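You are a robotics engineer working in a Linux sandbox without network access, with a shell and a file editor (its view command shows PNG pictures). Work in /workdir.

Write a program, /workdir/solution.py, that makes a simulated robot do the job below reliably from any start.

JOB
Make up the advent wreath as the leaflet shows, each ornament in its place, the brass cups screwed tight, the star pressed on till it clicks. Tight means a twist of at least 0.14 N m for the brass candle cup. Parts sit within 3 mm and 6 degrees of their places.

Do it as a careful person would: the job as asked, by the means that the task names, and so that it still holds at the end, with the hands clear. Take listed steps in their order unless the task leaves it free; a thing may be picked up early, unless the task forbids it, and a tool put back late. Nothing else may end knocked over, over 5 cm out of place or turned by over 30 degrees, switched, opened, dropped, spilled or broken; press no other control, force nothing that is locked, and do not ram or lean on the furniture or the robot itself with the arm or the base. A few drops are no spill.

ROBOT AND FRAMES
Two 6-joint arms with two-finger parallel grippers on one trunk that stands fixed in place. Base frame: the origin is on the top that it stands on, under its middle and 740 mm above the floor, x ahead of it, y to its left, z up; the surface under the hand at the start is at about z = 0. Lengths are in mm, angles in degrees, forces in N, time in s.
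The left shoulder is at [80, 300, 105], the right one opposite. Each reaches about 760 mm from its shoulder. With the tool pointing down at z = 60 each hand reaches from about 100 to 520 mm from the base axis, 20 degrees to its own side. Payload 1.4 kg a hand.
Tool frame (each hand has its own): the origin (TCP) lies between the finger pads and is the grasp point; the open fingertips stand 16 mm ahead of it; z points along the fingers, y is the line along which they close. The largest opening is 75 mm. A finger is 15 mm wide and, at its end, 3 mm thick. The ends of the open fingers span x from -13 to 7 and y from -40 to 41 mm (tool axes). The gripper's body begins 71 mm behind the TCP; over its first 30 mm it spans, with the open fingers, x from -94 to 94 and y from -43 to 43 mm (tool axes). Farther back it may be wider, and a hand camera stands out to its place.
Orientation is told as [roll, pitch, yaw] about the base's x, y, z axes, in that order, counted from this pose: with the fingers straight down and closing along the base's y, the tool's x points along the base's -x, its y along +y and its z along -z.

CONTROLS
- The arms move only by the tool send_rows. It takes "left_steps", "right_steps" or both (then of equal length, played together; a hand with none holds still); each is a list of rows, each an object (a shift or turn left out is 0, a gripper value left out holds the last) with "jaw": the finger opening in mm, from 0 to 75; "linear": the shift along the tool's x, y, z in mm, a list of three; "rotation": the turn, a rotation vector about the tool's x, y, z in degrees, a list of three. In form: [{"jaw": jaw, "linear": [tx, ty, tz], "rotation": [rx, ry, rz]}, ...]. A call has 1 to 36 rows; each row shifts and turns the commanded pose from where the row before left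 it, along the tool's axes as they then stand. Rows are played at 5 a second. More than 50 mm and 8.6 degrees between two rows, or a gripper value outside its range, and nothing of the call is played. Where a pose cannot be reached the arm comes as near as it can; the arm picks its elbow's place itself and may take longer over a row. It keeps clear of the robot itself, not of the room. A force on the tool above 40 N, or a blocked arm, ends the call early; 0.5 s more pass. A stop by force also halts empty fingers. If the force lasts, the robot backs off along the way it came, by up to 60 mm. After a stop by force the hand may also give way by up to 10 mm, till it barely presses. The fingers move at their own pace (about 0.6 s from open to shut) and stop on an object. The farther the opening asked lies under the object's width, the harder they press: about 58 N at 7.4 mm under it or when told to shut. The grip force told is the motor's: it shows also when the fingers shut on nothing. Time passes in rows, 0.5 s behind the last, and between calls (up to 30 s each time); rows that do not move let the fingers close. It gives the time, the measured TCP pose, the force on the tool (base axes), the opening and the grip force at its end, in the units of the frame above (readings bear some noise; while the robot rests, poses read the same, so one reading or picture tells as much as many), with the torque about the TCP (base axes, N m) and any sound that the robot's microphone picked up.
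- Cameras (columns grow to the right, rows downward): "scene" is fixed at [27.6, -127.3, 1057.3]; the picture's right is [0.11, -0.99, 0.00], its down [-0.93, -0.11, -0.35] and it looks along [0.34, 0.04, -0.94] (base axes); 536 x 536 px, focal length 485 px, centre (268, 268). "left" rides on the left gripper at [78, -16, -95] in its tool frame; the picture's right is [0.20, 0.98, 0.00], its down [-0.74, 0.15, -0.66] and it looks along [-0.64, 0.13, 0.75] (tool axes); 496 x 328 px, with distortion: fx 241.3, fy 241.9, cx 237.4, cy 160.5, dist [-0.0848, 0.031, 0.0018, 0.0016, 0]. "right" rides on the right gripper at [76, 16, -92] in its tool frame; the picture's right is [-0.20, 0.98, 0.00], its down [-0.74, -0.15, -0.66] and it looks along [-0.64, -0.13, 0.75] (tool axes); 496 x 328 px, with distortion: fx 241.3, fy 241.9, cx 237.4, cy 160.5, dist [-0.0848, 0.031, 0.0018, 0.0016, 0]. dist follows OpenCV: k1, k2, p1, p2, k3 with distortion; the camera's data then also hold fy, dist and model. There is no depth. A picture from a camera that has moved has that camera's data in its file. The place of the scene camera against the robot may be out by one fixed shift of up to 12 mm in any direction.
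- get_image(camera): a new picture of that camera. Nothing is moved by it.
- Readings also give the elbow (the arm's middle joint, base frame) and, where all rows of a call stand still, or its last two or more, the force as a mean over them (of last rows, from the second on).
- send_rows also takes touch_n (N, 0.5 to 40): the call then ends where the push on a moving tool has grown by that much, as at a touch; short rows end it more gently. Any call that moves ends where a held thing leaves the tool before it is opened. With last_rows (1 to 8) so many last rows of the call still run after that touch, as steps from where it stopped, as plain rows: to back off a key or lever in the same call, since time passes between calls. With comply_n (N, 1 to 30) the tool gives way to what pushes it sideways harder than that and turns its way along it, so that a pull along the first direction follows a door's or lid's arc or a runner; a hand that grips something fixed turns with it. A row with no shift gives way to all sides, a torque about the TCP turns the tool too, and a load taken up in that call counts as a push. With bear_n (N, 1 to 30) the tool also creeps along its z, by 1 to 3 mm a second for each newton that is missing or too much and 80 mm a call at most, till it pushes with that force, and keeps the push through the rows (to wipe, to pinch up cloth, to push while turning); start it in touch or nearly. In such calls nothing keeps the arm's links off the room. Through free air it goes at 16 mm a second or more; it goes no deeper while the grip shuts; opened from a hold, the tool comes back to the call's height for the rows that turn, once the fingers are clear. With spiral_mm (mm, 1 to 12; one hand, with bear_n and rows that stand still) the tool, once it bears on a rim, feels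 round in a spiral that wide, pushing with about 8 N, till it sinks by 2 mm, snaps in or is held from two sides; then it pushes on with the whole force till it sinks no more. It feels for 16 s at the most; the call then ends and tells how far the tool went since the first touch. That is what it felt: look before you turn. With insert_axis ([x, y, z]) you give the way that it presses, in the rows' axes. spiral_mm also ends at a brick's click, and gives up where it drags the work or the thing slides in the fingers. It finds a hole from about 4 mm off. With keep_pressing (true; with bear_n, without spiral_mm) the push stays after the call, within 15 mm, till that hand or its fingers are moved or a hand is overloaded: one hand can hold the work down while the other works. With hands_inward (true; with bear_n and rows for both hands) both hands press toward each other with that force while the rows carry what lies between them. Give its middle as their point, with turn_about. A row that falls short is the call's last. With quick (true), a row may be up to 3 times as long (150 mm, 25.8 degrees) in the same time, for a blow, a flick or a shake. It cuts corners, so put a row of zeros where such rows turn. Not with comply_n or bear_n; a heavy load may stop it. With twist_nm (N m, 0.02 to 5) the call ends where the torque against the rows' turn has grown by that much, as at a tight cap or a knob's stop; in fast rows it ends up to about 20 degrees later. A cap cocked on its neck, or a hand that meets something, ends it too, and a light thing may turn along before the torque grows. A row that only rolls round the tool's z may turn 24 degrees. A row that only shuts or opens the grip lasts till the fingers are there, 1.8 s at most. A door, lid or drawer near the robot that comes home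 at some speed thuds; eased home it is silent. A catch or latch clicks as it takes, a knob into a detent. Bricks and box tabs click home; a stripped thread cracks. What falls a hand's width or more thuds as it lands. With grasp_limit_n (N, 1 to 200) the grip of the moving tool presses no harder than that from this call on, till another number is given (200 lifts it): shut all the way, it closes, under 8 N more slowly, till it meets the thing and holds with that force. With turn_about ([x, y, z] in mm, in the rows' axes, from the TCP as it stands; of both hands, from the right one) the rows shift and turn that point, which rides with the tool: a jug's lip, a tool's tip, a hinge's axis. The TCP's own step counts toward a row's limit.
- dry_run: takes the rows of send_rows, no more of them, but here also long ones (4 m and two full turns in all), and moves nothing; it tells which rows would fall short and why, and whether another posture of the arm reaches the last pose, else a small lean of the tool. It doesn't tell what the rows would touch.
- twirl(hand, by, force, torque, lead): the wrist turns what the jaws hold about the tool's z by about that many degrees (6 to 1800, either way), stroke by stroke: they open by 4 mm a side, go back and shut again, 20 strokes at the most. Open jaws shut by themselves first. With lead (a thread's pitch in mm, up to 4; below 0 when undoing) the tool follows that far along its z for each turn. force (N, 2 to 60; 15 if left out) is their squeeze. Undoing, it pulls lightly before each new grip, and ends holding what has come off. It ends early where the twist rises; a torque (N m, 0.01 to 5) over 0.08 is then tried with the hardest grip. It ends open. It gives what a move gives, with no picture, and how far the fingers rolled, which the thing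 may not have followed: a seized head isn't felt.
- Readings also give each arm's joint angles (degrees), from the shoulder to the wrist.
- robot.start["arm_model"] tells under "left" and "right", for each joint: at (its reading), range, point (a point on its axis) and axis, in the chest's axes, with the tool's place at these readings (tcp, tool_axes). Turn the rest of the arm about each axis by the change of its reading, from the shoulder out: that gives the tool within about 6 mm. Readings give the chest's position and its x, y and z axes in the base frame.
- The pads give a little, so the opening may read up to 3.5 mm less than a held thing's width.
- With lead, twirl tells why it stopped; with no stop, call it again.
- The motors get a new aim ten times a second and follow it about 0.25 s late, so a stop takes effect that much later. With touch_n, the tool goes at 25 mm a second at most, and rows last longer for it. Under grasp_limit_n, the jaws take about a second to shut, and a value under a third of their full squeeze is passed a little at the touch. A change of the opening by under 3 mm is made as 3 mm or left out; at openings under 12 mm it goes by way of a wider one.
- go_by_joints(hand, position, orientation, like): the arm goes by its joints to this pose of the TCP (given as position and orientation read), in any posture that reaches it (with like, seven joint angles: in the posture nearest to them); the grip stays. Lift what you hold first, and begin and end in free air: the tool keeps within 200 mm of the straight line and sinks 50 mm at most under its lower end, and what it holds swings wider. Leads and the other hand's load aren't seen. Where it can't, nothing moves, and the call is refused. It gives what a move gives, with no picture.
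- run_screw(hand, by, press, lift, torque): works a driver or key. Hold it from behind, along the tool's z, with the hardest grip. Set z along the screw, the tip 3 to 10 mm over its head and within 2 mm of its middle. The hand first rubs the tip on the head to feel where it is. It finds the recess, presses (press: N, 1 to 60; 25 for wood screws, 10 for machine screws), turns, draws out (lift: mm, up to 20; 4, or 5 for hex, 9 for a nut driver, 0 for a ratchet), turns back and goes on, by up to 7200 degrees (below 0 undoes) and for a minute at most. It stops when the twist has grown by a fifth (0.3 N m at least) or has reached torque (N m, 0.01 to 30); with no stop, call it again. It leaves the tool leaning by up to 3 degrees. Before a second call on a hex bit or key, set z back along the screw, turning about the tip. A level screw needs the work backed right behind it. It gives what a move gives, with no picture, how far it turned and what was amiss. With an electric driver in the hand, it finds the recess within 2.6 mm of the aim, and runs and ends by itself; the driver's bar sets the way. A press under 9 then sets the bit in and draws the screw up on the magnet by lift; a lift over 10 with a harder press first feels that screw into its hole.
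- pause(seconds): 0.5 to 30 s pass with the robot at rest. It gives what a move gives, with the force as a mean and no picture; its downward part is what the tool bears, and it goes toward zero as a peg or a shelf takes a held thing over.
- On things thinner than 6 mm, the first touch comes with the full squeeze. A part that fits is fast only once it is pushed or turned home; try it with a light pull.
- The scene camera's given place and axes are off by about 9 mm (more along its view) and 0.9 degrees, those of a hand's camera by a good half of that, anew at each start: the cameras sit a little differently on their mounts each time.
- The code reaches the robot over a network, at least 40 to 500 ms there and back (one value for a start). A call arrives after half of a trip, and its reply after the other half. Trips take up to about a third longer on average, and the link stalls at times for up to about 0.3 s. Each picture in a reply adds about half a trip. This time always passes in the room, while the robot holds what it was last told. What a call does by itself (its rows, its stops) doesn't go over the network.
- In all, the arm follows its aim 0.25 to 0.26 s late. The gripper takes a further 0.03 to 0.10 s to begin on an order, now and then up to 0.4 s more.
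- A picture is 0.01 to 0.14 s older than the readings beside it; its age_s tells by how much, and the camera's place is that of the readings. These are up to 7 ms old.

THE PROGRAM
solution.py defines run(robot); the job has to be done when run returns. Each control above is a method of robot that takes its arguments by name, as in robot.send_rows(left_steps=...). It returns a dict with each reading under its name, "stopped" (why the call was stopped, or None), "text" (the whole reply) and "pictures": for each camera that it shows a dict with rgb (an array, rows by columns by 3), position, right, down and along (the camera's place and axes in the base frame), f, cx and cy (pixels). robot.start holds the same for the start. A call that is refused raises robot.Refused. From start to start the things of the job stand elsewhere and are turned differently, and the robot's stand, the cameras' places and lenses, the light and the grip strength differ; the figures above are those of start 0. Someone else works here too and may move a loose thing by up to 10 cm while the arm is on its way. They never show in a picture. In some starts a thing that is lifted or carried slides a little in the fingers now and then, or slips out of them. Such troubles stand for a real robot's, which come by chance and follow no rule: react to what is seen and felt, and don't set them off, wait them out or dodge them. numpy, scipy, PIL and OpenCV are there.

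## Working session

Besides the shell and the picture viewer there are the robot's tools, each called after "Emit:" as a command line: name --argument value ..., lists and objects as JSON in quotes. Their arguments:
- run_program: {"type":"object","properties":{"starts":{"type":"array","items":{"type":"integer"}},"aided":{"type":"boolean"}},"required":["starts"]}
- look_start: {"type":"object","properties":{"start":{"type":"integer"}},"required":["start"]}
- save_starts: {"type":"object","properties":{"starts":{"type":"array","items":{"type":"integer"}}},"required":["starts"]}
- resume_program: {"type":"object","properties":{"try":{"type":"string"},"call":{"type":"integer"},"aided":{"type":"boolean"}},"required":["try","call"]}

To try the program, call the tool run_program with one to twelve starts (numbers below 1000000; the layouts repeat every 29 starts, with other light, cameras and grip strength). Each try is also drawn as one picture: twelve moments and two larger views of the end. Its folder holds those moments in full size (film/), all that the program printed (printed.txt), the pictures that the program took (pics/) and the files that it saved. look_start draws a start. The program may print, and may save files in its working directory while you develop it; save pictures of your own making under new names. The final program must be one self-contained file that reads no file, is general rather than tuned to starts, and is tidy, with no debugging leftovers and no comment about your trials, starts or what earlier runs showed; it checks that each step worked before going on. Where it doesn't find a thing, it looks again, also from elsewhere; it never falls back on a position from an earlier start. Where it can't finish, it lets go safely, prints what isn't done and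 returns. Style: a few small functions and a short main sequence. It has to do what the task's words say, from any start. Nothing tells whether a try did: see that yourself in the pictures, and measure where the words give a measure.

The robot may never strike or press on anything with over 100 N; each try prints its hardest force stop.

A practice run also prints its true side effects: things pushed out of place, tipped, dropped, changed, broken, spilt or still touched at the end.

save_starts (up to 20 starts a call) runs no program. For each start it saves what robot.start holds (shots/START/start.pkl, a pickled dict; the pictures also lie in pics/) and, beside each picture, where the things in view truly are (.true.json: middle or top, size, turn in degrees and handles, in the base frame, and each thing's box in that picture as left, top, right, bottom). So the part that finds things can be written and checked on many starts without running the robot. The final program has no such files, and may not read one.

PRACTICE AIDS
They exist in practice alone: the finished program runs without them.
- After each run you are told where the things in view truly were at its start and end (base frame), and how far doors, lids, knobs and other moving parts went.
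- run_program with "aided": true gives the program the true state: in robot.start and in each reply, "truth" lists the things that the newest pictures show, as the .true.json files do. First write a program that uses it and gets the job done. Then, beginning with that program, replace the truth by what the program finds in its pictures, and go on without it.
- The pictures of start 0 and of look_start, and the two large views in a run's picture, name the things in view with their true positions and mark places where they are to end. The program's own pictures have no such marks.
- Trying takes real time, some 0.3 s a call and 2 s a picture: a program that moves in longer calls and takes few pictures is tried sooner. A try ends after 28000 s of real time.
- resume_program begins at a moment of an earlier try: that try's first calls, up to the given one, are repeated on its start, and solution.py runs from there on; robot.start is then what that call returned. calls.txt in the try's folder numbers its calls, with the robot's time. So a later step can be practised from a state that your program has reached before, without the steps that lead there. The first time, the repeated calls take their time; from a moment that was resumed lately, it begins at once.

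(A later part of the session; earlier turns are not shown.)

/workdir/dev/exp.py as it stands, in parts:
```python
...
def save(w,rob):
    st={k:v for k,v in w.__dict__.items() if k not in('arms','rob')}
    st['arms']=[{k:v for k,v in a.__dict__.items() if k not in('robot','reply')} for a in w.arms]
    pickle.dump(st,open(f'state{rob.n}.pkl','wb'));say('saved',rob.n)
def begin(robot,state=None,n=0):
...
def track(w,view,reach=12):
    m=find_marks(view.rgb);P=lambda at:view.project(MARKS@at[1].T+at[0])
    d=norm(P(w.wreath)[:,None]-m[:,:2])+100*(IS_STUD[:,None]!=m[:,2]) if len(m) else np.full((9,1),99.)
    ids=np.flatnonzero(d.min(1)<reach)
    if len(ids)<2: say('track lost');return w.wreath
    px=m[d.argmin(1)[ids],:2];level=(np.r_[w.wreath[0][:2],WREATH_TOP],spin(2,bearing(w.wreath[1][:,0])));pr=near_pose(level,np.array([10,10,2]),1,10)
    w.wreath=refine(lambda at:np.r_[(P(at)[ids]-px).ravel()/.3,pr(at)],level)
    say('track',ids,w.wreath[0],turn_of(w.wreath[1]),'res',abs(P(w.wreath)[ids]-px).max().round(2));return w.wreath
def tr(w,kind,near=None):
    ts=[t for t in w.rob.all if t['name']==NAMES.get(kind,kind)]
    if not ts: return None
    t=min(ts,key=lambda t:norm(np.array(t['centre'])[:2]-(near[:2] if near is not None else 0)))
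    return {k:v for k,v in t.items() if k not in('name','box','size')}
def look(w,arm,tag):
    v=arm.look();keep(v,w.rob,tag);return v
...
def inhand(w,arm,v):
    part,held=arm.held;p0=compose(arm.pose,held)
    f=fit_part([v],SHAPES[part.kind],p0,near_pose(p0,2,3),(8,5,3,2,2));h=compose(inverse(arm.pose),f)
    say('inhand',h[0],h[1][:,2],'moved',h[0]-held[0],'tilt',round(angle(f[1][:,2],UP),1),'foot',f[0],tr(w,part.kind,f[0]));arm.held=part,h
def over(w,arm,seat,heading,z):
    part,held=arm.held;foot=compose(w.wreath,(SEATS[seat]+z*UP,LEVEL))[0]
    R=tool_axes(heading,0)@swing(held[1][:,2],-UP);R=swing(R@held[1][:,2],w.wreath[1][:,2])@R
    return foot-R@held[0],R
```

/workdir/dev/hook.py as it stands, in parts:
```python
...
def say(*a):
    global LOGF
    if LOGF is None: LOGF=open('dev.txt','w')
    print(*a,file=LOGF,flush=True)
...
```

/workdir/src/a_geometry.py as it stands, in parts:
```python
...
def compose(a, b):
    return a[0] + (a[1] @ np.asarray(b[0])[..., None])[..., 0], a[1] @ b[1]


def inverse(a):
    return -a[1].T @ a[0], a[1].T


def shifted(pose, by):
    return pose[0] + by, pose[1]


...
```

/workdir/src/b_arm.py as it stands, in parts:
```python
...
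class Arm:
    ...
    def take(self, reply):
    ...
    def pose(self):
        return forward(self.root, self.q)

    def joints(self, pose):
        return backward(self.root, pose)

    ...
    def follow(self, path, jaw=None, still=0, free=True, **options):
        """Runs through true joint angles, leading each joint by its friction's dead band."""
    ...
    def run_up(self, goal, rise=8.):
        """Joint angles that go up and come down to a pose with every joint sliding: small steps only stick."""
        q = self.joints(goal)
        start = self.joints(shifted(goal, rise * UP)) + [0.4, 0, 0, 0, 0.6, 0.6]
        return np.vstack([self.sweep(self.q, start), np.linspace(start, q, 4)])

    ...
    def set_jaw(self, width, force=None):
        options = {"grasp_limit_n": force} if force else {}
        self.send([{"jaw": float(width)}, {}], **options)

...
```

```bash
cd /workdir; cat src/e_plan.py dev/hook.py dev/exp.py
```

```text
from d_shapes import *
# ---------------------------------------------------------------- keeping clear

LEVEL = np.eye(3)
TRAVEL_GAP = 25.


def solid(pose, half, radius):
    """A box with its upright edges rounded off; with no length and width it is a cylinder."""
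    return np.r_[pose[0], pose[1].ravel(), half, radius]


def rod(a, b, radius):
    return solid(((a + b) / 2, swing(UP, b - a)), (0, 0, norm(b - a) / 2 + 0.7 * radius), radius)


def clearance(balls, solids):
    """The least gap between each set of balls (x, y, z, radius) and the solids."""
    axes = solids[:, 3:12].reshape(-1, 3, 3).astype(np.float32)
    middles = np.einsum("mi,mij->jm", solids[:, :3], axes).astype(np.float32)
    half, radius = solids[:, 12:15].T.astype(np.float32), solids[:, 15].astype(np.float32)
    balls = balls.astype(np.float32)
    x, y, z = (abs(balls[..., :3] @ axes[:, :, k].T - middles[k]) - half[k] for k in range(3))
    across = np.sqrt(np.maximum(x, 0) ** 2 + np.maximum(y, 0) ** 2) - radius
    gap = np.sqrt(np.maximum(across, 0) ** 2 + np.maximum(z, 0) ** 2) + np.minimum(np.maximum(across, z), 0)
    return (gap.min(-1) - balls[..., 3]).min(-1)


def finger_balls(jaw):
    balls = []
    for z in (14.5, 7, -1, -10, -20, -32, -45, -59):
        front = np.interp(z, [-70, -41, -1, 16], [-75, -47, -16, -3])
        r = np.interp(z, [-49, -13, 16], [12, 3.5, 1.5])
        for x in np.linspace(front + r, 6.5 - r, int((6.5 - front) / (8 + r)) + 2):
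            balls += [(x, side * (jaw / 2 + r), z, r) for side in (-1, 1)]
    return np.array(balls)


def body_balls(sign):
    """The gripper's body, the wrist and the camera on its bracket."""
    balls = [(x, y, -81, 16) for x in np.linspace(-79, -7, 5) for y in np.linspace(-32, 32, 4)]
    balls += [(x, y, z, 4) for x in (-90, 4) for y in (-42, 42) for z in (-72, -97)]
    balls += [(-44, 0, z, 36) for z in (-118, -142, -166)]
    balls += [(x, y * sign, z, r) for x, y, z, r in ((86, -17, -104, 25), (58, -12, -116, 17), (34, -8, -120, 17),
                                                     (10, -4, -122, 17))]
    return np.array(balls)


def carried(balls, poses):
    """Balls of the tool's frame at each of these tool poses."""
    points = balls[:, :3] @ np.swapaxes(poses[1], -1, -2) + poses[0][..., None, :]
    return np.concatenate([points, np.broadcast_to(balls[:, 3:], points.shape[:-1] + (1,))], -1)


def strung(a, b, count, radius):
    points = np.linspace(a, b, count, axis=-2)
    return np.concatenate([points, np.full(points.shape[:-1] + (1,), radius)], -1)


def arm_solids(arm):
    elbow, hinge, wrist, tool = links(arm.root, arm.q)
    hand = [solid(compose(tool, (np.array(at), LEVEL)), half, 15) for at, half in
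            (((-43, 0, -45), (45, 55, 70)), ((60, 0, -110), (45, 25, 35)))]
    return hand + [rod(arm.root * [1, 1, 0], arm.root, 60), rod(arm.root, elbow, 55), rod(elbow, hinge, 60),
                   rod(hinge, wrist, 55), rod(wrist, tool[0] - 100 * tool[1][:, 2], 55)]


def arm_gap(arm, postures, solids, jaw, floor=0., load=None):
    """How far the arm, with a load of balls in its hand, stays from the solids, the floor and itself."""
    elbow, hinge, wrist, tools = links(arm.root, postures)
    fingers = carried(finger_balls(jaw), tools)
    body = carried(body_balls(arm.sign) if load is None else np.vstack([body_balls(arm.sign), load]), tools)
    limbs = np.concatenate([strung(elbow, hinge, 7, 50), strung(hinge, wrist, 2, 42)], -2)
    hand = np.concatenate([fingers, body], -2)
    upper = strung(np.broadcast_to(arm.root, elbow.shape), elbow, 7, 38)
    own = norm(hand[..., None, :3] - upper[..., None, :, :3]).min(-1) - hand[..., 3] - 38
    foot = np.array([rod(arm.root * [1, 1, 0], arm.root - 10 * UP, 48)])
    return np.min([clearance(np.concatenate([hand, limbs, upper[..., 3:, :]], -2), solids), clearance(hand, foot),
                   own.min(-1), (fingers[..., 2] - fingers[..., 3]).min(-1) - floor + 10,
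                   (body[..., 2] - body[..., 3]).min(-1) - floor], axis=0)


def waypoints(arm, ends, count):
    """Postures to pass through: above the two ends, folded up, and scattered in between."""
    chance = np.random.default_rng(count)
    folded = [np.r_[q[0], HOME[1:4], q[4:] * share] for q in ends for share in (0, 1)]
    raised = [q + np.array([0, -1, more, -more / 2, 0, 0]) * by for q in ends for by in (5, 10, 20, 35)
              for more in (-0.7, 0, 0.7)]
    anchors = np.array(list(ends) + folded)
    mixed = chance.dirichlet(np.full(len(anchors), 0.3), count) @ anchors
    return np.vstack([folded, raised, mixed + chance.normal(0, [10, 10, 12, 15, 15, 20], (count, 6))])


def route(arm, goal, gap):
    """A clear way of postures from here to the goal; gap(postures) tells how clear they are."""
    ends = np.array([arm.q, goal])
    end_places, end_gaps = forward(arm.root, ends)[0], gap(ends)

    def clear(postures):
        away = norm(forward(arm.root, postures)[0][:, None] - end_places)
        return gap(postures) > np.minimum((end_gaps - 2 + 0.2 * away).min(1), TRAVEL_GAP)

    for count in (20, 150):
        nodes = waypoints(arm, ends, count)
        nodes = np.vstack([ends, nodes[clear(nodes) & (arm.room(nodes) > 3)]])
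        cost = norm((nodes[:, None] - nodes) * [1, 1, 1, 0.5, 0.5, 0.3]) + 8
        legs = {}
        for _ in range(2 * count):
            towards, chain = dijkstra(cost, indices=1, return_predecessors=True)[1], [0]
            while chain[-1] not in (1, -9999):
                chain.append(towards[chain[-1]])
            if chain[-1] != 1:
                break
            for a, b in zip(chain, chain[1:]):
                if (a, b) not in legs:
                    legs[a, b] = arm.sweep(nodes[a], nodes[b])
                    if not clear(np.linspace(nodes[a], nodes[b], 2 * len(legs[a, b]) + 1)[1:-1]).all():
                        cost[a, b] = cost[b, a] = np.inf
                        break
            else:
                return np.vstack([np.vstack([legs[leg], legs[leg][-1:]]) for leg in zip(chain, chain[1:])])
    raise Trouble(f"no clear way for the {arm.side} arm")


def room_solids(wreath):
    """The wreath's base and what stands round the work place, which is laid out about the wreath."""
    middle = wreath[0] * [1, 1, 0]
    boxes = (([0, 1050, 0], (2000, 490, 2000), LEVEL), ([0, -1100, 0], (2000, 495, 2000), LEVEL),
             ([880, 0, 0], (495, 2000, 2000), LEVEL), ([256, 0, 126], (25, 265, 140), spin(1, 18)))
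    return [solid((middle + 17 * UP, LEVEL), (0, 0, 18), WREATH_RADIUS + 2), solid((0 * UP, LEVEL), (0, 0, 60), 60),
            solid((0 * UP, LEVEL), (0, 0, 1200), 35)] + [solid((middle + at, R), half, 5) for at, half, R in boxes]


def wreath_viewpoints(arm, view, wreath, gap, count=9):
    """Postures as unlike each other as can be, each of which shows most of the wreath's marks."""
    chance = np.random.default_rng(0)
    yaw, lean, side, x, y, z = chance.uniform([-100, -5, -25, -140, -140, 150], [100, 50, 25, 140, 140, 300], (6000, 6)).T
    tools = wreath[0] * [1, 1, 0] + np.c_[x, y, z], tool_axes(bearing(wreath[0] - arm.root) + yaw, lean, side)
    postures = arm.joints(tools)
    shown = view.sees(view.project(MARKS @ wreath[1].T + wreath[0], compose(tools, arm.mount)), 12).sum(1)
    cameras = compose(tools, arm.mount)[0] - wreath[0]
    postures = postures[(shown >= 8) & (arm.room(postures) > 5) & (norm(cameras) < 370) & (unit(cameras)[:, 2] > 0.65)][:250]
    postures = postures[gap(postures) > TRAVEL_GAP]
    chosen = [arm.q]
    for _ in range(count):
        chosen.append(postures[norm((postures[:, None] - chosen) * [3, 2, 1.5, 0.7, 1, 0.6]).min(1).argmax()])
    return sorted(chosen[1:], key=lambda q: q[5])


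def learn_arms(arms):
    """Finds the wreath and calibrates both arms on it. Gives its x, y and yaw."""
    wreath, views = np.array([320., 0., 0.]), []
    for arm in arms:
        arm.follow(np.vstack([up := arm.line((arm.pose[0] + 70 * UP, tool_axes(0, 20))), arm.sweep(up[-1], HOME)]), jaw=75)
    for arm, other in (arms, arms[::-1]):
        for target in ([wreath[0], wreath[1]], [300, 110 * arm.sign], [300, -110 * arm.sign], [420, 0], [200, 0]):
            target = np.r_[target, WREATH_TOP]
            arm.follow(arm.sweep(arm.q, arm.joints(viewing_pose(arm, target, bearing(target - arm.root), 22, 0, 340))))
            view = arm.look()
            found = match_marks(view, wreath[2])
            if found:
                break
        else:
            raise Trouble("the wreath is not to be seen")
        own = [view]
        wreath = calibrate([arm], own, found)
        unseen = solid((np.array([600., 0, 0]), LEVEL), (480, 900, 122), 5)
        solids = np.array(room_solids(wreath_pose(*wreath)) + arm_solids(other) + [unseen])
        gap = lambda q: arm_gap(arm, q, solids, 75)
        for q in wreath_viewpoints(arm, view, wreath_pose(*wreath), gap):
            arm.follow(route(arm, q, gap), still=1)
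            view = arm.look()
            if match_marks(view, wreath[2]):
                own.append(view)
        arm.follow(route(arm, HOME, gap))
        views += own
    wreath = calibrate(arms, views, wreath)
    tips = {arm: find_fingertips([view for view in views if view.arm is arm]) for arm in arms}
    learn_arms.views = views  #DEV
    return calibrate(arms, views, wreath, tips)
"""development logging: wraps the robot, records calls and views"""
import sys,pickle,numpy as np,time
sys.path.insert(0,'/workdir/src')
np.set_printoptions(precision=2,suppress=True,linewidth=220)
LOGF=None
def say(*a):
    global LOGF
    if LOGF is None: LOGF=open('dev.txt','w')
    print(*a,file=LOGF,flush=True)
class Rob:
    def __init__(s,robot): s._r=robot;s.start=robot.start;s.Refused=robot.Refused;s.n=0;s.truth={};s.note(robot.start);s.f=open('calls.pkl','wb');s.verbose=False
    def note(s,r):
        if 'truth' in r:
            s.all=r['truth']
            for t in r['truth']: s.truth[t['name']]=t
        if 'clock' in r: s.clock=r['clock']
    def __getattr__(s,name):
        def call(**k):
            r=getattr(s._r,name)(**k);s.n+=name!='dry_run';s.note(r)
            pickle.dump((s.n,name,k,{a:b for a,b in r.items() if a!='pictures'}),s.f);s.f.flush()
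            if name!='get_image':
                ex={a:b for a,b in r.items() if not a.startswith(('left_','right_','chest','left joints','right joints')) and a not in('text','pictures','truth','clock') and b is not None}
                if ex or s.verbose:
                    side=k.get('hand') or ('left' if 'left_steps' in k else 'right')
                    say('   #',s.n,name,{a:b for a,b in k.items() if 'steps' not in a},r.get(side+'_position'),'f',r.get(side+'_ft_force'),'t',r.get(side+'_ft_torque'),'w',r.get(side+'_grip_width'),r.get(side+'_gripper_force'),ex)
            return r
        return call
    def find(s,word): return [t for t in s.all if word in t['name']]
VF=None
def keep(view,rob,tag=''):
    global VF
    if VF is None: VF=open('views.pkl','wb')
    pickle.dump(dict(n=rob.n,tag=tag,side=view.arm.side,rgb=view.rgb,pose=view.pose,joints=view.joints,width=view.width,mount=view.arm.mount,tool=view.arm.pose,focal=view.focal,middle=view.middle,dist=view.dist,truth=getattr(rob,'all',None)),VF);VF.flush()
def loadall(f):
    o=[]
    with open(f,'rb') as h:
        while True:
            try:o.append(pickle.load(h))
            except Exception:return o
"""helpers for physics experiments (aided)"""
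import sys;sys.path.insert(0,'/workdir/dev')
from hook import *
from e_plan import *
NAMES={'cup':'brass candle cup','candle':'red advent candle','fir':'tall wooden fir','blue':'blue bauble pick','gold':'gold bauble pick','cone':'pine cone pick','rose':'pink rose pick','star':'tree star'}
PAD=np.array([-1.,0,6])
GRIPS={'cup':(24,50),'candle':(72,40),'fir':(92,34),'blue':(42,46),'gold':(42,46),'cone':(42,52),'rose':(38,54),'star':(22,50)}
class Part:
    def __init__(s,kind,pose): s.kind,s.pose=kind,pose
    def solids(s):
        out=[]
        for _,p,_ in SHAPES[s.kind]:
            hx,hy,_=abs(p).max(0);r=min(hx,hy);z0,z1=p[:,2].min(),p[:,2].max()
            out.append(solid(compose(s.pose,(UP*(z0+z1)/2,LEVEL)),(hx-r,hy-r,(z1-z0)/2),r))
        return out
    def balls(s,held):
        out=[]
        for _,p,_ in SHAPES[s.kind]:
            r=abs(p[:,:2]).max();z0,z1=p[:,2].min(),p[:,2].max()
            zs=np.linspace(z0+min(r*.7,(z1-z0)/2),z1-min(r*.7,(z1-z0)/2),int((z1-z0)/(r+3))+1)
            out+=[(0,0,z,r) for z in zs]
        return carried(np.array(out),held)
class W: pass
def save(w,rob):
    st={k:v for k,v in w.__dict__.items() if k not in('arms','rob')}
    st['arms']=[{k:v for k,v in a.__dict__.items() if k not in('robot','reply')} for a in w.arms]
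    pickle.dump(st,open(f'state{rob.n}.pkl','wb'));say('saved',rob.n)
def begin(robot,state=None,n=0):
    rob=Rob(robot);w=W();w.rob=rob;rob.n=n
    if state:
        st=pickle.load(open(state,'rb'));w.arms=[]
        for d in st.pop('arms'):
            a=Arm.__new__(Arm);a.__dict__.update(d);a.robot=rob;w.arms.append(a)
            if not hasattr(a,'sag'): a.sag=np.zeros(6);a.command=forward(a.root,a.read_q+a.slack)
        w.__dict__.update(st);return w
    w.arms=[Arm(rob,'left'),Arm(rob,'right')]
    T={}
    def note():
        for t in rob.all: T[t['name'],tuple(np.round(np.array(t['centre'])/10))]=t
    note();x=learn_arms(w.arms);note();w.wreath=wreath_pose(*x);w.parts=[]
    W0=rob.truth['wreath base'];c0=np.array(W0['centre'])+spin(2,W0['yaw']+90)@[8,0,0];sh=np.r_[x[:2]-c0[:2],0];w.shift=sh
    say('wreath',x,sh,calibrate.rms,len(learn_arms.views))
    for v in learn_arms.views: keep(v,rob,'learn')
    for a in w.arms: say(a.offsets,a.mount[0]-nominal_mount(a.sign)[0],a.root-a.read_root)
    for t in T.values():
        for k,nm in NAMES.items():
            if t['name']==nm: w.parts.append(Part(k,(np.r_[t['centre'][:2],max(t['foot_top_z'][0],0)]+sh,LEVEL)));w.parts[-1].t=t
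    save(w,rob);return w
def solids(w,arm,but=None):
    return np.array(room_solids(w.wreath)+[s for p in w.parts if p is not but and p.pose is not None for s in p.solids()]+arm_solids(w.arms[arm is w.arms[0]]))
def travel(w,arm,goal,jaw=None,but=None):
    S=solids(w,arm,but);load=arm.held[0].balls(arm.held[1]) if arm.held else None
    path=route(arm,arm.joints(goal) if isinstance(goal,tuple) else goal,lambda q:arm_gap(arm,q,S,jaw or arm.width,0,load))
    assert arm.follow(path,jaw=jaw)
def grip_pose(kind,heading,lean):
    R=tool_axes(heading,lean);return GRIPS[kind][0]*UP-R@PAD,R
def best_grip(w,arm,part,pose,lean,rise=40,roll=0,heads=np.arange(0,360,10.)):
    g=grip_pose(part.kind,heads,lean);T=(g[0]@pose[1].T+pose[0],pose[1]@g[1])
    q=arm.joints(T);room=np.minimum(arm.room(q),arm.room(arm.joints(shifted(T,rise*UP))))
    gap=arm_gap(arm,q,solids(w,arm,part),GRIPS[part.kind][1])
    sc=np.minimum(np.minimum(gap,22),room*2)-abs(q[:,5]-roll)*.03;i=sc.argmax()
    say('grip',part.kind,arm.side,'head',heads[i],'lean',lean,'gap %.1f room %.1f'%(gap[i],room[i]),q[i])
    return heads[i],sc[i]
def track(w,view,reach=12):
    m=find_marks(view.rgb);P=lambda at:view.project(MARKS@at[1].T+at[0])
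    d=norm(P(w.wreath)[:,None]-m[:,:2])+100*(IS_STUD[:,None]!=m[:,2]) if len(m) else np.full((9,1),99.)
    ids=np.flatnonzero(d.min(1)<reach)
    if len(ids)<2: say('track lost');return w.wreath
    px=m[d.argmin(1)[ids],:2];level=(np.r_[w.wreath[0][:2],WREATH_TOP],spin(2,bearing(w.wreath[1][:,0])));pr=near_pose(level,np.array([10,10,2]),1,10)
    w.wreath=refine(lambda at:np.r_[(P(at)[ids]-px).ravel()/.3,pr(at)],level)
    say('track',ids,w.wreath[0],turn_of(w.wreath[1]),'res',abs(P(w.wreath)[ids]-px).max().round(2));return w.wreath
def tr(w,kind,near=None):
    ts=[t for t in w.rob.all if t['name']==NAMES.get(kind,kind)]
    if not ts: return None
    t=min(ts,key=lambda t:norm(np.array(t['centre'])[:2]-(near[:2] if near is not None else 0)))
    return {k:v for k,v in t.items() if k not in('name','box','size')}
def look(w,arm,tag):
    v=arm.look();keep(v,w.rob,tag);return v
def pick(w,arm,part,lean,force=25,heading=None):
    k=part.kind;h=best_grip(w,arm,part,part.pose,lean)[0] if heading is None else heading
    g=grip_pose(k,h,lean);travel(w,arm,shifted(compose(part.pose,g),45*UP),GRIPS[k][1]);vs=[look(w,arm,k)];p0=part.pose
    pr=near_pose(p0,np.array([10,10,4]),1)
    part.pose=fit_part(vs,SHAPES[k],p0,pr,(25,18,12,8,5,3,2,2));say('fit1',part.pose[0]-p0[0],turn_of(part.pose[1]))
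    arm.move(shifted(compose((part.pose[0],LEVEL),g),22*UP));vs.append(look(w,arm,k))
    part.pose=fit_part(vs,SHAPES[k],part.pose,pr,(5,3,2,2));say('fit2',part.pose[0]-p0[0],turn_of(part.pose[1]))
    arm.move(compose((part.pose[0],LEVEL),g),step=8,within=1);look(w,arm,k+' at');arm.set_jaw(0,force)
    held=compose(inverse(arm.pose),part.pose);say('width',arm.width)
    arm.move(shifted(arm.pose,35*UP),step=8);v=look(w,arm,k+' held');part.pose=None;arm.held=part,held;inhand(w,arm,v)
def inhand(w,arm,v):
    part,held=arm.held;p0=compose(arm.pose,held)
    f=fit_part([v],SHAPES[part.kind],p0,near_pose(p0,2,3),(8,5,3,2,2));h=compose(inverse(arm.pose),f)
    say('inhand',h[0],h[1][:,2],'moved',h[0]-held[0],'tilt',round(angle(f[1][:,2],UP),1),'foot',f[0],tr(w,part.kind,f[0]));arm.held=part,h
def over(w,arm,seat,heading,z):
    part,held=arm.held;foot=compose(w.wreath,(SEATS[seat]+z*UP,LEVEL))[0]
    R=tool_axes(heading,0)@swing(held[1][:,2],-UP);R=swing(R@held[1][:,2],w.wreath[1][:,2])@R
    return foot-R@held[0],R
```

```bash
cd /workdir; cat runs/013_start21/dev.txt | cut -c1-330; tail -20 runs/013_start21/calls.txt | cut -c1-200; cat dev/crops.py dev/pics.py dev/tile.py dev/offline.py
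```

```text
wreath [301.38  42.41   0.  ] [-1.62 -0.59  0.  ] 0.7930515145661485 20
[-0.23  0.34  0.1   0.59 -0.13 -1.7 ] [-2.34  3.52  0.96] [-2.22  1.92  1.35]
[-0.85  0.76 -0.67  3.08 -1.53 -0.08] [ 4.02 -3.28 -7.54] [ 2.22 -1.92 -2.74]
saved 44
grip cup left head 40.0 lean 0 gap 24.4 room 24.2 [ 31.07   4.81 120.13  55.06  -0.    -8.93]
grip cup left head 40.0 lean 0 gap 23.9 room 19.9 [  7.15 -23.73 145.44  58.29  -0.   -32.85]
grip cup left head 0.0 lean 0 gap 23.9 room 24.5 [ 32.09 -10.31 136.39  53.92  -0.    32.09]
grip cup left head 60.0 lean 0 gap 23.9 room 18.3 [  8.01  30.91  87.2   61.88  -0.   -51.99]
grip cup left head 40.0 lean 0 gap 24.4 room 24.2 [ 31.07   4.81 120.13  55.06  -0.    -8.93]
fit1 [-4.8   2.24  2.03] [1.1  0.44 1.11]
fit2 [-4.39  2.6   0.57] [ 1.09  0.53 -0.27]
width 25.5
inhand [-1.14  0.29 26.22] [-0.04 -0.01 -1.  ] moved [ 1.57  0.88 -1.49] tilt 2.5 foot [255.89 419.61  44.34] {'centre': [263.0, 420.0, 57.0], 'yaw': -175.0, 'tilt': 1, 'foot_top_z': [41.0, 72.0]}
grip cup left head 40.0 lean 0 gap 13.9 room 17.9 [-38.69   5.06 113.41  61.54  -0.   -78.69]
track [0 1 3 7 8] [298.3   42.    34.74] [ 0.32  0.49 -0.28] res 0.22
inhand [-0.98  0.34 25.65] [-0.02 -0.02 -1.  ] moved [ 0.16  0.04 -0.57] tilt 1.1 foot [247.96  95.24  73.88] {'centre': [254.0, 96.0, 86.0], 'yaw': -176.0, 'tilt': 1, 'foot_top_z': [71.0, 102.0]}
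track [0 1 4 8] [298.33  42.49  34.5 ] [ 0.45  0.44 -0.15] res 0.25
inhand [-1.64  0.58 25.51] [ 0.03 -0.03 -1.  ] moved [-0.66  0.25 -0.14] tilt 3.2 foot [246.42  95.87  46.45] {'centre': [252.0, 96.0, 59.0], 'yaw': -176.0, 'tilt': 0, 'foot_top_z': [44.0, 74.0]}
saved 57
down foot [-0.54  0.32  7.55] f [2.2, 0.2, 11.8] [0.17, 0.03, 0.01] w 25.5 roll -78 {'centre': [253.0, 97.0, 56.0], 'yaw': -176.0, 'tilt': 3, 'foot_top_z': [40.0, 72.0]} [295.0, 43.0, 21.0] -90.0 None []
track [0 1 4 8] [297.16  40.94  34.  ] [ 0.55  0.4  -0.44] res 0.17
inhand [-1.99  0.53 25.21] [ 0.05 -0.03 -1.  ] moved [-0.35 -0.06 -0.3 ] tilt 1.4 foot [245.97  95.41  43.17] {'centre': [253.0, 97.0, 56.0], 'yaw': -176.0, 'tilt': 3, 'foot_top_z': [40.0, 72.0]}
[0.66 1.83 8.29]
down foot [-0.63 -0.27  5.59] f [1.3, 0.8, 9.8] [0.24, 0.16, -0.01] w 25.6 roll -78 {'centre': [252.0, 95.0, 53.0], 'yaw': -175.0, 'tilt': 0, 'foot_top_z': [38.0, 68.0]} [295.0, 43.0, 21.0] -90.0 None []
track [0 1 4 8] [296.85  41.08  33.97] [ 0.47  0.44 -0.52] res 0.2
inhand [-2.12  0.56 25.3 ] [ 0.05 -0.03 -1.  ] moved [-0.13  0.04  0.09] tilt 0.7 foot [244.72  93.45  40.36] {'centre': [252.0, 95.0, 53.0], 'yaw': -175.0, 'tilt': 0, 'foot_top_z': [38.0, 68.0]}
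[-0.32 -0.38  5.56]
down foot [-0.45  0.03  5.96] f [3.3, -1.0, 9.5] [0.28, 0.02, -0.01] w 25.5 roll -78 {'centre': [252.0, 95.0, 53.0], 'yaw': -175.0, 'tilt': 1, 'foot_top_z': [38.0, 69.0]} [295.0, 43.0, 21.0] -90.0 None []
track [0 1 4 8] [297.    41.28  33.99] [ 0.62  0.43 -0.45] res 0.15
inhand [-2.37  0.4  25.49] [ 0.06 -0.03 -1.  ] moved [-0.24 -0.17  0.19] tilt 0.9 foot [244.88  93.88  40.57] {'centre': [252.0, 95.0, 53.0], 'yaw': -175.0, 'tilt': 1, 'foot_top_z': [38.0, 69.0]}
[-0.24 -0.07  5.61]
down foot [-0.3  -0.49  5.42] f [4.7, -1.5, 9.8] [0.39, 0.27, -0.1] w 25.6 roll -77 {'centre': [252.0, 95.0, 53.0], 'yaw': -175.0, 'tilt': 0, 'foot_top_z': [38.0, 68.0]} [295.0, 43.0, 21.0] -90.0 None []
track [0 1 4 8] [296.92  41.16  34.1 ] [ 0.61  0.37 -0.52] res 0.23
inhand [-2.34  0.54 25.52] [ 0.06 -0.03 -1.  ] moved [0.03 0.14 0.03] tilt 0.6 foot [244.7   93.55  40.34] {'centre': [252.0, 95.0, 53.0], 'yaw': -175.0, 'tilt': 0, 'foot_top_z': [38.0, 68.0]}
[-0.4  -0.35  5.34]
down foot [-0.28 -0.38  5.57] f [3.8, -0.8, 9.2] [0.26, 0.04, -0.04] w 25.5 roll -77 {'centre': [252.0, 95.0, 53.0], 'yaw': -175.0, 'tilt': 1, 'foot_top_z': [38.0, 69.0]} [295.0, 43.0, 21.0] -90.0 None []
track [0 1 4 8] [296.93  41.28  33.98] [ 0.64  0.41 -0.46] res 0.22
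inhand [-2.45  0.39 25.55] [ 0.07 -0.02 -1.  ] moved [-0.11 -0.15  0.04] tilt 0.7 foot [245.01  93.47  40.52] {'centre': [252.0, 95.0, 53.0], 'yaw': -175.0, 'tilt': 1, 'foot_top_z': [38.0, 69.0]}
[-0.06 -0.49  5.58]
48 75.5 s get_image
49 76.8 s send_rows
50 76.8 s get_image
51 79.1 s send_rows
52 80.6 s send_rows
53 80.7 s get_image
54 84.6 s send_rows
55 84.7 s get_image
56 85.8 s send_rows
57 85.8 s get_image
58 87.5 s send_rows
59 87.5 s get_image
60 89.2 s send_rows
61 89.3 s get_image
62 90.9 s send_rows
63 91.0 s get_image
64 92.7 s send_rows
65 92.7 s get_image
66 94.4 s send_rows
67 94.5 s get_image
import sys;sys.path.insert(0,'/workdir/dev')
from hook import *
from b_arm import *
from tile import tile
def mkview(d):
    v=View(dict(rgb=d['rgb'],f=d['focal'][0],fy=d['focal'][1],cx=d['middle'][0]+.5,cy=d['middle'][1]+.5,dist=d['dist']),d['pose']);v.d=d;v.width=d['width'];v.covered=hand_mask(v,d['mount'],d['width']);return v
def crop(v,P,half,size=360):
    uv=v.project(np.array(P,float));r=half*241/norm(np.array(P)-v.pose[0]);s=size/(2*r)
    M=np.array([[-s,0,size/2+s*uv[0]],[0,-s,size/2+s*uv[1]]])
    return cv2.warpAffine(v.rgb[:,:,::-1],M,(size,size),flags=cv2.INTER_CUBIC),M
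if __name__=='__main__':
    ims=[];lab=[]
    for d in loadall(sys.argv[1]):
        ts=[t for t in d['truth'] if d['tag'] in t['name']]
        if not ts: continue
        t=min(ts,key=lambda t:norm(np.array(t['centre'])[:2]-d['tool'][0][:2]))
        if sum(l.startswith(d['tag']) for l in lab)>=3:continue
        ims.append(crop(mkview(d),t['centre'],max(t['size'])*.72,330)[0]);lab.append(d['tag']+str(d['n']))
    tile(ims,6,'/workdir/view/a.png',lab)
def overlay(v,shape,pose,half,mid,size=330):
    from d_shapes import outline,edge_points
    im,M=crop(v,pose[0]+pose[1][:,2]*mid,half,size);T=lambda p:tuple(np.round((M@[p[0],p[1],1])*16).astype(int))
    for i,P,px,n in outline(v,shape,pose):
        for p in px: cv2.circle(im,T(p),10,(255,255,0),-1,cv2.LINE_AA,4)
    for p in edge_points(v,shape,pose,3)[1]: cv2.circle(im,T(p),10,(255,0,255),-1,cv2.LINE_AA,4)
    return im
from crops import *
D=loadall(sys.argv[1]+'/views.pkl');sel=eval(sys.argv[2]) if len(sys.argv)>2 else range(len(D));cols=int(sys.argv[3]) if len(sys.argv)>3 else 3;s=float(sys.argv[4]) if len(sys.argv)>4 else 1
tile([cv2.resize(D[i]['rgb'][::-1,::-1,::-1],None,fx=s,fy=s,interpolation=cv2.INTER_CUBIC if s>=1 else cv2.INTER_AREA) for i in sel],cols,'/workdir/view/a.png',[f"{i} {D[i]['tag']} #{D[i]['n']}" for i in sel])
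import cv2,sys,numpy as np,os
def tile(ims,cols,out,labels=None):
    h=max(i.shape[0] for i in ims);w=max(i.shape[1] for i in ims)
    rows=(len(ims)+cols-1)//cols
    o=np.zeros((rows*h,cols*w,3),np.uint8)
    for k,i in enumerate(ims):
        i=i.copy()
        if labels: cv2.putText(i,str(labels[k]),(3,14),0,.5,(0,255,255),1)
        o[k//cols*h:k//cols*h+i.shape[0],k%cols*w:k%cols*w+i.shape[1]]=i
    cv2.imwrite(out,o)
if __name__=='__main__':
    out,cols,s=sys.argv[1],int(sys.argv[2]),float(sys.argv[3])
    fs=sys.argv[4:]
    tile([cv2.resize(cv2.imread(f),None,fx=s,fy=s,interpolation=cv2.INTER_CUBIC if s>=1 else cv2.INTER_AREA) for f in fs],cols,out,[os.path.basename(f)[:-4] for f in fs])
"""scenes from truth, for offline tests"""
import sys;sys.path.insert(0,'/workdir/dev')
from hook import *
import json,glob
def things(n):
    out={}
    for f in sorted(glob.glob(f'/workdir/shots/{n}/pics/*.true.json')):
        for t in json.load(open(f))['things']: out[t['name'],tuple(t['centre'])]=t
    return list(out.values())
if __name__=='__main__':
    for n in range(29):
        T=things(n);w=[t for t in T if 'wreath' in t['name']][0]
        print(n,w['centre'][:2],w['yaw'],[(t['name'][:4],[round(a-b) for a,b in zip(t['centre'][:2],w['centre'])],t['yaw']) for t in T if 'board' in t['name']],len(T))
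```

View /workdir/start0/pics/000_scene.png

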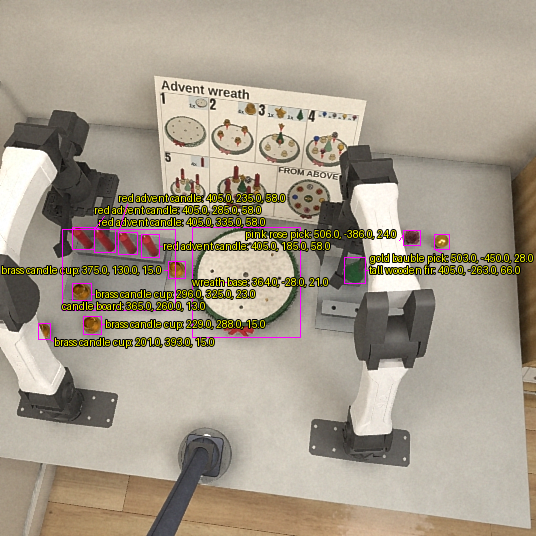

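```bash
cd /workdir; cat > solution.py <<'E'
import sys;sys.path.insert(0,'/workdir/dev')
from exp import *
def run(robot):
    w=begin(robot,'/workdir/runs/013_start21/state57.pkl',57);L,R=w.arms;rob=w.rob;seat=3;h=w.h
    def foot(): return compose(inverse(w.wreath),compose(L.pose,L.held[1]))[0]-SEATS[seat]
    def rep(tag):
        r=L.reply;st=r['stopped'];ex=[ (k,x) for k,x in r.items() if 'sound' in k or 'hear' in k]
        v=look(w,L,tag);say(tag,'foot',foot(),'f',r['left_ft_force'],r['left_ft_torque'],'w',L.width,'roll %.0f'%L.q[5],tr(w,'cup',L.pose[0]),tr(w,'wreath base')['centre'],tr(w,'wreath base')['yaw'],st,ex);return v
    for k in range(5):
        L.follow(L.run_up(over(w,L,seat,h,-3),18),free=False);v=rep('down');track(w,v);inhand(w,L,v);say(foot())
        if foot()[2]<6.5:break
    else: return
    save(w,rob)
    off=np.r_[foot()[:2],0]
    for k in range(4):
        L.follow([L.joints(shifted(over(w,L,seat,a,-3),off)) for a in np.linspace(h,h-45,9)[1:]],free=False,twist_nm=0.3);h-=45;rep('turned')
    w.h=h;save(w,rob)
    L.set_jaw(36);rep('open')
    say(L.reply['text'])
E
```

```text
(no output)
```

Emit:
resume_program --try "013_start21" --call 57 --aided true

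```text
start 21: the program ran to its end; ended at 100 s after 14 calls; force stops 0; side effects: wreath cup0 is still touched; picture: runs/014_start21/film.png
truly, at the start (base frame, mm): wreath base middle [295.0, 43.0, 21.0], turned -90.0 degrees; red advent candle middle [355.0, 385.0, 58.0], turned -90.0 degrees; red advent candle middle [355.0, 335.0, 58.0], turned -90.0 degrees; red advent candle middle [355.0, 285.0, 58.0], turned -90.0 degrees; red advent candle middle [355.0, 235.0, 58.0], turned -90.0 degrees; pink rose pick middle [268.0, -260.0, 33.0], turned -92.0 degrees; gold bauble pick middle [473.0, -294.0, 28.0], turned 161.0 degrees; pine cone pick middle [335.0, -402.0, 31.0], turned 93.0 degrees; blue bauble pick middle [419.0, -282.0, 28.0], turned -17.0 degrees; tall wooden fir middle [445.0, -196.0, 57.0], turned -70.0 degrees; brass candle cup middle [264.0, 418.0, 23.0], turned -171.0 degrees; brass candle cup middle [179.0, 294.0, 15.0], turned 17.0 degrees; brass candle cup middle [191.0, 412.0, 15.0], turned -9.0 degrees; brass candle cup middle [434.0, 321.0, 15.0], turned -19.0 degrees; tree star middle [441.0, -125.0, 6.0], turned -88.0 degrees; candle board middle [315.0, 310.0, 13.0], turned -90.0 degrees
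truly, at the end (base frame, mm): wreath base middle [295.0, 43.0, 21.0], turned -90.0 degrees; red advent candle middle [355.0, 385.0, 58.0], turned -90.0 degrees; red advent candle middle [355.0, 335.0, 58.0], turned -90.0 degrees; red advent candle middle [355.0, 285.0, 58.0], turned -90.0 degrees; red advent candle middle [355.0, 235.0, 58.0], turned -90.0 degrees; pink rose pick middle [268.0, -260.0, 33.0], turned -92.0 degrees; gold bauble pick middle [473.0, -294.0, 28.0], turned 161.0 degrees; pine cone pick middle [335.0, -402.0, 31.0], turned 93.0 degrees; blue bauble pick middle [419.0, -282.0, 28.0], turned -17.0 degrees; tall wooden fir middle [445.0, -196.0, 57.0], turned -70.0 degrees; brass candle cup middle [252.0, 95.0, 53.0], turned 9.0 degrees; brass candle cup middle [179.0, 294.0, 15.0], turned 17.0 degrees; brass candle cup middle [191.0, 412.0, 15.0], turned -9.0 degrees; brass candle cup middle [434.0, 321.0, 15.0], turned -19.0 degrees; tree star middle [441.0, -125.0, 6.0], turned -88.0 degrees; candle board middle [315.0, 310.0, 13.0], turned -90.0 degrees
```

```bash
cd /workdir; ls runs | tail -1; cat runs/014*/dev.txt | cut -c1-400
```

```text
014_start21
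down foot [-1.02  0.72  7.55] f [2.7, -0.7, 11.5] [0.09, -0.02, 0.0] w 25.5 roll -78 {'centre': [252.0, 97.0, 56.0], 'yaw': -176.0, 'tilt': 3, 'foot_top_z': [40.0, 72.0]} [295.0, 43.0, 21.0] -90.0 None []
track [0 1 4 8] [297.15  41.09  33.96] [ 0.47  0.43 -0.46] res 0.14
inhand [-2.02  0.49 25.2 ] [ 0.05 -0.03 -1.  ] moved [-0.37 -0.09 -0.31] tilt 1.3 foot [245.53  95.79  43.18] {'centre': [252.0, 97.0, 56.0], 'yaw': -176.0, 'tilt': 3, 'foot_top_z': [40.0, 72.0]}
[0.2  2.03 8.39]
down foot [-0.08 -0.13  5.89] f [4.7, -3.2, 10.5] [0.41, 0.24, 0.0] w 25.6 roll -77 {'centre': [252.0, 95.0, 53.0], 'yaw': -175.0, 'tilt': 0, 'foot_top_z': [38.0, 68.0]} [295.0, 43.0, 21.0] -90.0 None []
track [0 1 4 8] [297.51  41.53  34.2 ] [ 0.64  0.43 -0.45] res 0.18
inhand [-2.29  0.51 25.13] [ 0.06 -0.03 -1.  ] moved [-0.27  0.02 -0.07] tilt 0.9 foot [245.41  93.85  40.72] {'centre': [252.0, 95.0, 53.0], 'yaw': -175.0, 'tilt': 0, 'foot_top_z': [38.0, 68.0]}
[-0.23 -0.35  5.55]
saved 61
turned foot [0.34 0.96 5.32] f [-1.3, -0.4, 4.0] [0.29, -0.01, 0.08] w 25.6 roll -36 {'centre': [252.0, 95.0, 53.0], 'yaw': 141.0, 'tilt': 0, 'foot_top_z': [38.0, 68.0]} [295.0, 43.0, 21.0] -90.0 None []
turned foot [0.63 1.36 5.39] f [-2.1, 3.6, 2.5] [-0.1, -0.1, 0.11] w 25.5 roll 2 {'centre': [252.0, 95.0, 53.0], 'yaw': 96.0, 'tilt': 0, 'foot_top_z': [38.0, 68.0]} [295.0, 43.0, 21.0] -90.0 None []
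turned foot [1.71 0.96 5.49] f [-2.2, 1.6, 2.9] [-0.03, -0.22, 0.07] w 25.5 roll 40 {'centre': [252.0, 95.0, 53.0], 'yaw': 51.0, 'tilt': 0, 'foot_top_z': [38.0, 68.0]} [295.0, 43.0, 21.0] -90.0 None []
turned foot [ 2.46 -0.15  5.52] f [0.0, -1.0, 5.4] [-0.29, -0.14, 0.08] w 25.5 roll 80 {'centre': [252.0, 95.0, 53.0], 'yaw': 7.0, 'tilt': 0, 'foot_top_z': [38.0, 68.0]} [295.0, 43.0, 21.0] -90.0 None []
saved 69
open foot [0.85 2.65 5.75] f [-0.3, -2.3, 4.8] [-0.04, 0.01, 0.06] w 35.3 roll 81 {'centre': [252.0, 95.0, 53.0], 'yaw': 9.0, 'tilt': 0, 'foot_top_z': [38.0, 68.0]} [295.0, 43.0, 21.0] -90.0 None []
clock: 100.0
left_position: [252.5, 91.9, 66.5]
left_orientation: [-1.1, 4.4, -141.3]
left_ft_force: [-0.3, -2.3, 4.8]
left_mean force: [-0.15, -0.31, 4.61]
left_ft_torque: [-0.04, 0.01, 0.06]
left_grip_width: 35.3
left_gripper_force: 0.0
left_joint angles: [58.6, 5.8, 0.0, 112.8, 63.0, 94.2, -82.6]
left_elbow: [83.9, 259.9, 368.1]
right_position: [332.6, -305.8, 252.0]
right_orientation: [-1.6, -30.9, 0.4]
right_ft_force: [1.8, 1.5, 1.1]
right_mean force: [1.34, 0.68, 1.43]
right_ft_torque: [0.01, 0.06, -0.01]
right_grip_width: 75.0
right_gripper_force: 0.0
right_joint angles: [-0.5, -12.3, 0.0, 88.3, 73.1, 91.1, -0.8]
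right_elbow: [24.0, -299.9, 363.0]
left joints allow a turn about the tool's z of: [30.0, -210.0]
chest position: [0.2, -0.0, 105.1]
chest axes: [[1.0, 0.0, 0.0], [0.0, 1.0, 0.0], [0.0, 0.0, 1.0]]
```

```bash
cd /workdir; cat > solution.py <<'E'
import sys;sys.path.insert(0,'/workdir/dev')
from exp import *
def run(robot):
    w=begin(robot,'/workdir/runs/014_start21/state61.pkl',61);L,R=w.arms;rob=w.rob;seat=3;h=w.h
    def foot(): return compose(inverse(w.wreath),compose(L.pose,L.held[1]))[0]-SEATS[seat]
    def rep(tag):
        r=L.reply;st=r['stopped'];ex=[ (k,x) for k,x in r.items() if 'sound' in k or 'hear' in k]
        v=look(w,L,tag);say(tag,'foot',foot(),'f',r['left_ft_force'],r['left_ft_torque'],'w',L.width,'roll %.0f'%L.q[5],tr(w,'cup',L.pose[0]),tr(w,'wreath base')['centre'],tr(w,'wreath base')['yaw'],st,ex);return v
    for k in range(5):
        r=rob.twirl(hand='left',by=270,force=20,torque=0.2,lead=1.5);L.take(r);say([l for l in r['text'].split('\n') if not l.startswith(('left_','right_','chest'))],list(r.keys()) if k==0 else '');rep('twirl')
E
```

```text
(no output)
```

Emit:
resume_program --try "014_start21" --call 61 --aided true

```text
start 21: the program ran to its end; ended at 421 s after 10 calls; force stops 0; side effects: wreath base is still touched; wreath cup0 is still touched; picture: runs/015_start21/film.png
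truly, at the start (base frame, mm): wreath base middle [295.0, 43.0, 21.0], turned -90.0 degrees; red advent candle middle [355.0, 385.0, 58.0], turned -90.0 degrees; red advent candle middle [355.0, 335.0, 58.0], turned -90.0 degrees; red advent candle middle [355.0, 285.0, 58.0], turned -90.0 degrees; red advent candle middle [355.0, 235.0, 58.0], turned -90.0 degrees; pink rose pick middle [268.0, -260.0, 33.0], turned -92.0 degrees; gold bauble pick middle [473.0, -294.0, 28.0], turned 161.0 degrees; pine cone pick middle [335.0, -402.0, 31.0], turned 93.0 degrees; blue bauble pick middle [419.0, -282.0, 28.0], turned -17.0 degrees; tall wooden fir middle [445.0, -196.0, 57.0], turned -70.0 degrees; brass candle cup middle [264.0, 418.0, 23.0], turned -171.0 degrees; brass candle cup middle [179.0, 294.0, 15.0], turned 17.0 degrees; brass candle cup middle [191.0, 412.0, 15.0], turned -9.0 degrees; brass candle cup middle [434.0, 321.0, 15.0], turned -19.0 degrees; tree star middle [441.0, -125.0, 6.0], turned -88.0 degrees; candle board middle [315.0, 310.0, 13.0], turned -90.0 degrees
truly, at the end (base frame, mm): wreath base middle [295.0, 43.0, 21.0], turned -90.0 degrees; red advent candle middle [355.0, 385.0, 58.0], turned -90.0 degrees; red advent candle middle [355.0, 335.0, 58.0], turned -90.0 degrees; red advent candle middle [355.0, 285.0, 58.0], turned -90.0 degrees; red advent candle middle [355.0, 235.0, 58.0], turned -90.0 degrees; pink rose pick middle [268.0, -260.0, 33.0], turned -92.0 degrees; gold bauble pick middle [473.0, -294.0, 28.0], turned 161.0 degrees; pine cone pick middle [335.0, -402.0, 31.0], turned 93.0 degrees; blue bauble pick middle [419.0, -282.0, 28.0], turned -17.0 degrees; tall wooden fir middle [445.0, -196.0, 57.0],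 turned -70.0 degrees; brass candle cup middle [252.0, 95.0, 53.0], turned -3.0 degrees; brass candle cup middle [179.0, 294.0, 15.0], turned 17.0 degrees; brass candle cup middle [191.0, 412.0, 15.0], turned -9.0 degrees; brass candle cup middle [434.0, 321.0, 15.0], turned -19.0 degrees; tree star middle [441.0, -125.0, 6.0], turned -88.0 degrees; candle board middle [315.0, 310.0, 13.0], turned -90.0 degrees
```

```bash
cd /workdir; ls runs | tail -1; cat runs/015*/dev.txt | cut -c1-700
```

```text
015_start21
   # 62 twirl {'hand': 'left', 'by': 270, 'force': 20, 'torque': 0.2, 'lead': 1.5} [251.4, 88.0, 59.0] f [2.2, -1.4, 2.1] t [0.06, 0.04, 0.02] w 74.7 0.1 {'fingers rolled': 191.0, 'strokes': 4}
['clock: 163.5', 'fingers rolled: 191.0', 'strokes: 4'] ['stopped', 'text', 'clock', 'left_position', 'left_orientation', 'left_ft_force', 'left_mean force', 'left_ft_torque', 'left_grip_width', 'left_gripper_force', 'left_joint angles', 'left_elbow', 'right_position', 'right_orientation', 'right_ft_force', 'right_mean force', 'right_ft_torque', 'right_grip_width', 'right_gripper_force', 'right_joint angles', 'right_elbow', 'chest position', 'chest axes', 'fingers rolled', 'strokes', 'truth', 'pictures']
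twirl foot [-1.2  -1.98 -2.15] f [2.2, -1.4, 2.1] [0.06, 0.04, 0.02] w 74.7 roll 116 {'centre': [252.0, 95.0, 53.0], 'yaw': -7.0, 'tilt': 0, 'foot_top_z': [38.0, 68.0]} [295.0, 43.0, 21.0] -90.0 None []
   # 64 twirl {'hand': 'left', 'by': 270, 'force': 20, 'torque': 0.2, 'lead': 1.5} [250.4, 81.7, 53.1] f [1.3, -1.3, 2.2] t [0.04, 0.08, 0.03] w 74.7 0.1 {'fingers rolled': 3.0, 'strokes': 3}
['clock: 232.0', 'fingers rolled: 3.0', 'strokes: 3'] 
twirl foot [-1.58 -8.28 -8.09] f [1.3, -1.3, 2.2] [0.04, 0.08, 0.03] w 74.7 roll 116 {'centre': [252.0, 95.0, 53.0], 'yaw': -7.0, 'tilt': 0, 'foot_top_z': [38.0, 68.0]} [295.0, 43.0, 21.0] -90.0 None []
   # 66 twirl {'hand': 'left', 'by': 270, 'force': 20, 'torque': 0.2, 'lead': 1.5} [246.0, 86.3, 53.8] f [-0.4, 0.1, 0.7] t [0.06, -0.01, 0.05] w 74.7 0.0 {'fingers rolled': 3.0, 'strokes': 3}
['clock: 301.1', 'fingers rolled: 3.0', 'strokes: 3'] 
twirl foot [-6.11 -2.75 -7.3 ] f [-0.4, 0.1, 0.7] [0.06, -0.01, 0.05] w 74.7 roll 116 {'centre': [252.0, 95.0, 53.0], 'yaw': -5.0, 'tilt': 0, 'foot_top_z': [38.0, 68.0]} [295.0, 43.0, 21.0] -90.0 None []
   # 68 twirl {'hand': 'left', 'by': 270, 'force': 20, 'torque': 0.2, 'lead': 1.5} [245.2, 85.8, 53.9] f [0.0, -0.5, 3.1] t [0.08, -0.06, 0.1] w 74.7 0.1 {'fingers rolled': 3.0, 'strokes': 3}
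['clock: 364.6', 'fingers rolled: 3.0', 'strokes: 3'] 
twirl foot [-6.18 -3.19 -7.28] f [0.0, -0.5, 3.1] [0.08, -0.06, 0.1] w 74.7 roll 116 {'centre': [252.0, 95.0, 53.0], 'yaw': -4.0, 'tilt': 0, 'foot_top_z': [38.0, 68.0]} [295.0, 43.0, 21.0] -90.0 None []
   # 70 twirl {'hand': 'left', 'by': 270, 'force': 20, 'torque': 0.2, 'lead': 1.5} [244.0, 86.8, 52.3] f [-1.0, -0.8, 2.7] t [0.07, 0.03, 0.05] w 36.7 15.9 {'stopped': 'the arm has no room for the strokes', 'fingers rolled': 3.0, 'strokes': 3}
['clock: 421.3', 'fingers rolled: 3.0', 'strokes: 3', 'stopped: the arm has no room for the strokes'] 
twirl foot [-7.47 -2.03 -8.86] f [-1.0, -0.8, 2.7] [0.07, 0.03, 0.05] w 36.7 roll 116 {'centre': [252.0, 95.0, 53.0], 'yaw': -3.0, 'tilt': 0, 'foot_top_z': [38.0, 68.0]} [295.0, 43.0, 21.0] -90.0 the arm has no room for the strokes []
```

```bash
cd /workdir; cat > solution.py <<'E'
import sys;sys.path.insert(0,'/workdir/dev')
from exp import *
def run(robot):
    w=begin(robot,'/workdir/runs/014_start21/state69.pkl',69);L,R=w.arms;rob=w.rob;seat=3;h=w.h
    def foot(): return compose(inverse(w.wreath),compose(L.pose,L.held[1]))[0]-SEATS[seat]
    def rep(tag):
        r=L.reply;st=r['stopped'];ex=[ (k,x) for k,x in r.items() if 'sound' in k or 'hear' in k]
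        v=look(w,L,tag);say(tag,'foot',foot(),'f',r['left_ft_force'],r['left_ft_torque'],'w',L.width,'roll %.0f'%L.q[5],tr(w,'cup',L.pose[0]),tr(w,'wreath base')['centre'],tr(w,'wreath base')['yaw'],st,ex);return v
    for stroke in range(3):
        L.set_jaw(36)
        L.follow([L.joints(over(w,L,seat,a,6)) for a in np.linspace(h,40,28)[1:]]);h=40
        v=rep('back');track(w,v)
        L.follow(L.run_up(over(w,L,seat,h,4),8));L.set_jaw(0,40);rep('shut')
        off=np.r_[foot()[:2],0];z=foot()[2]-5
        for k in range(6):
            ok=L.follow([L.joints(shifted(over(w,L,seat,a,z),off)) for a in np.linspace(h,h-30,9)[1:]],free=False,twist_nm=0.3);h-=30;rep('turned')
            if not ok: return
E
```

```text
(no output)
```

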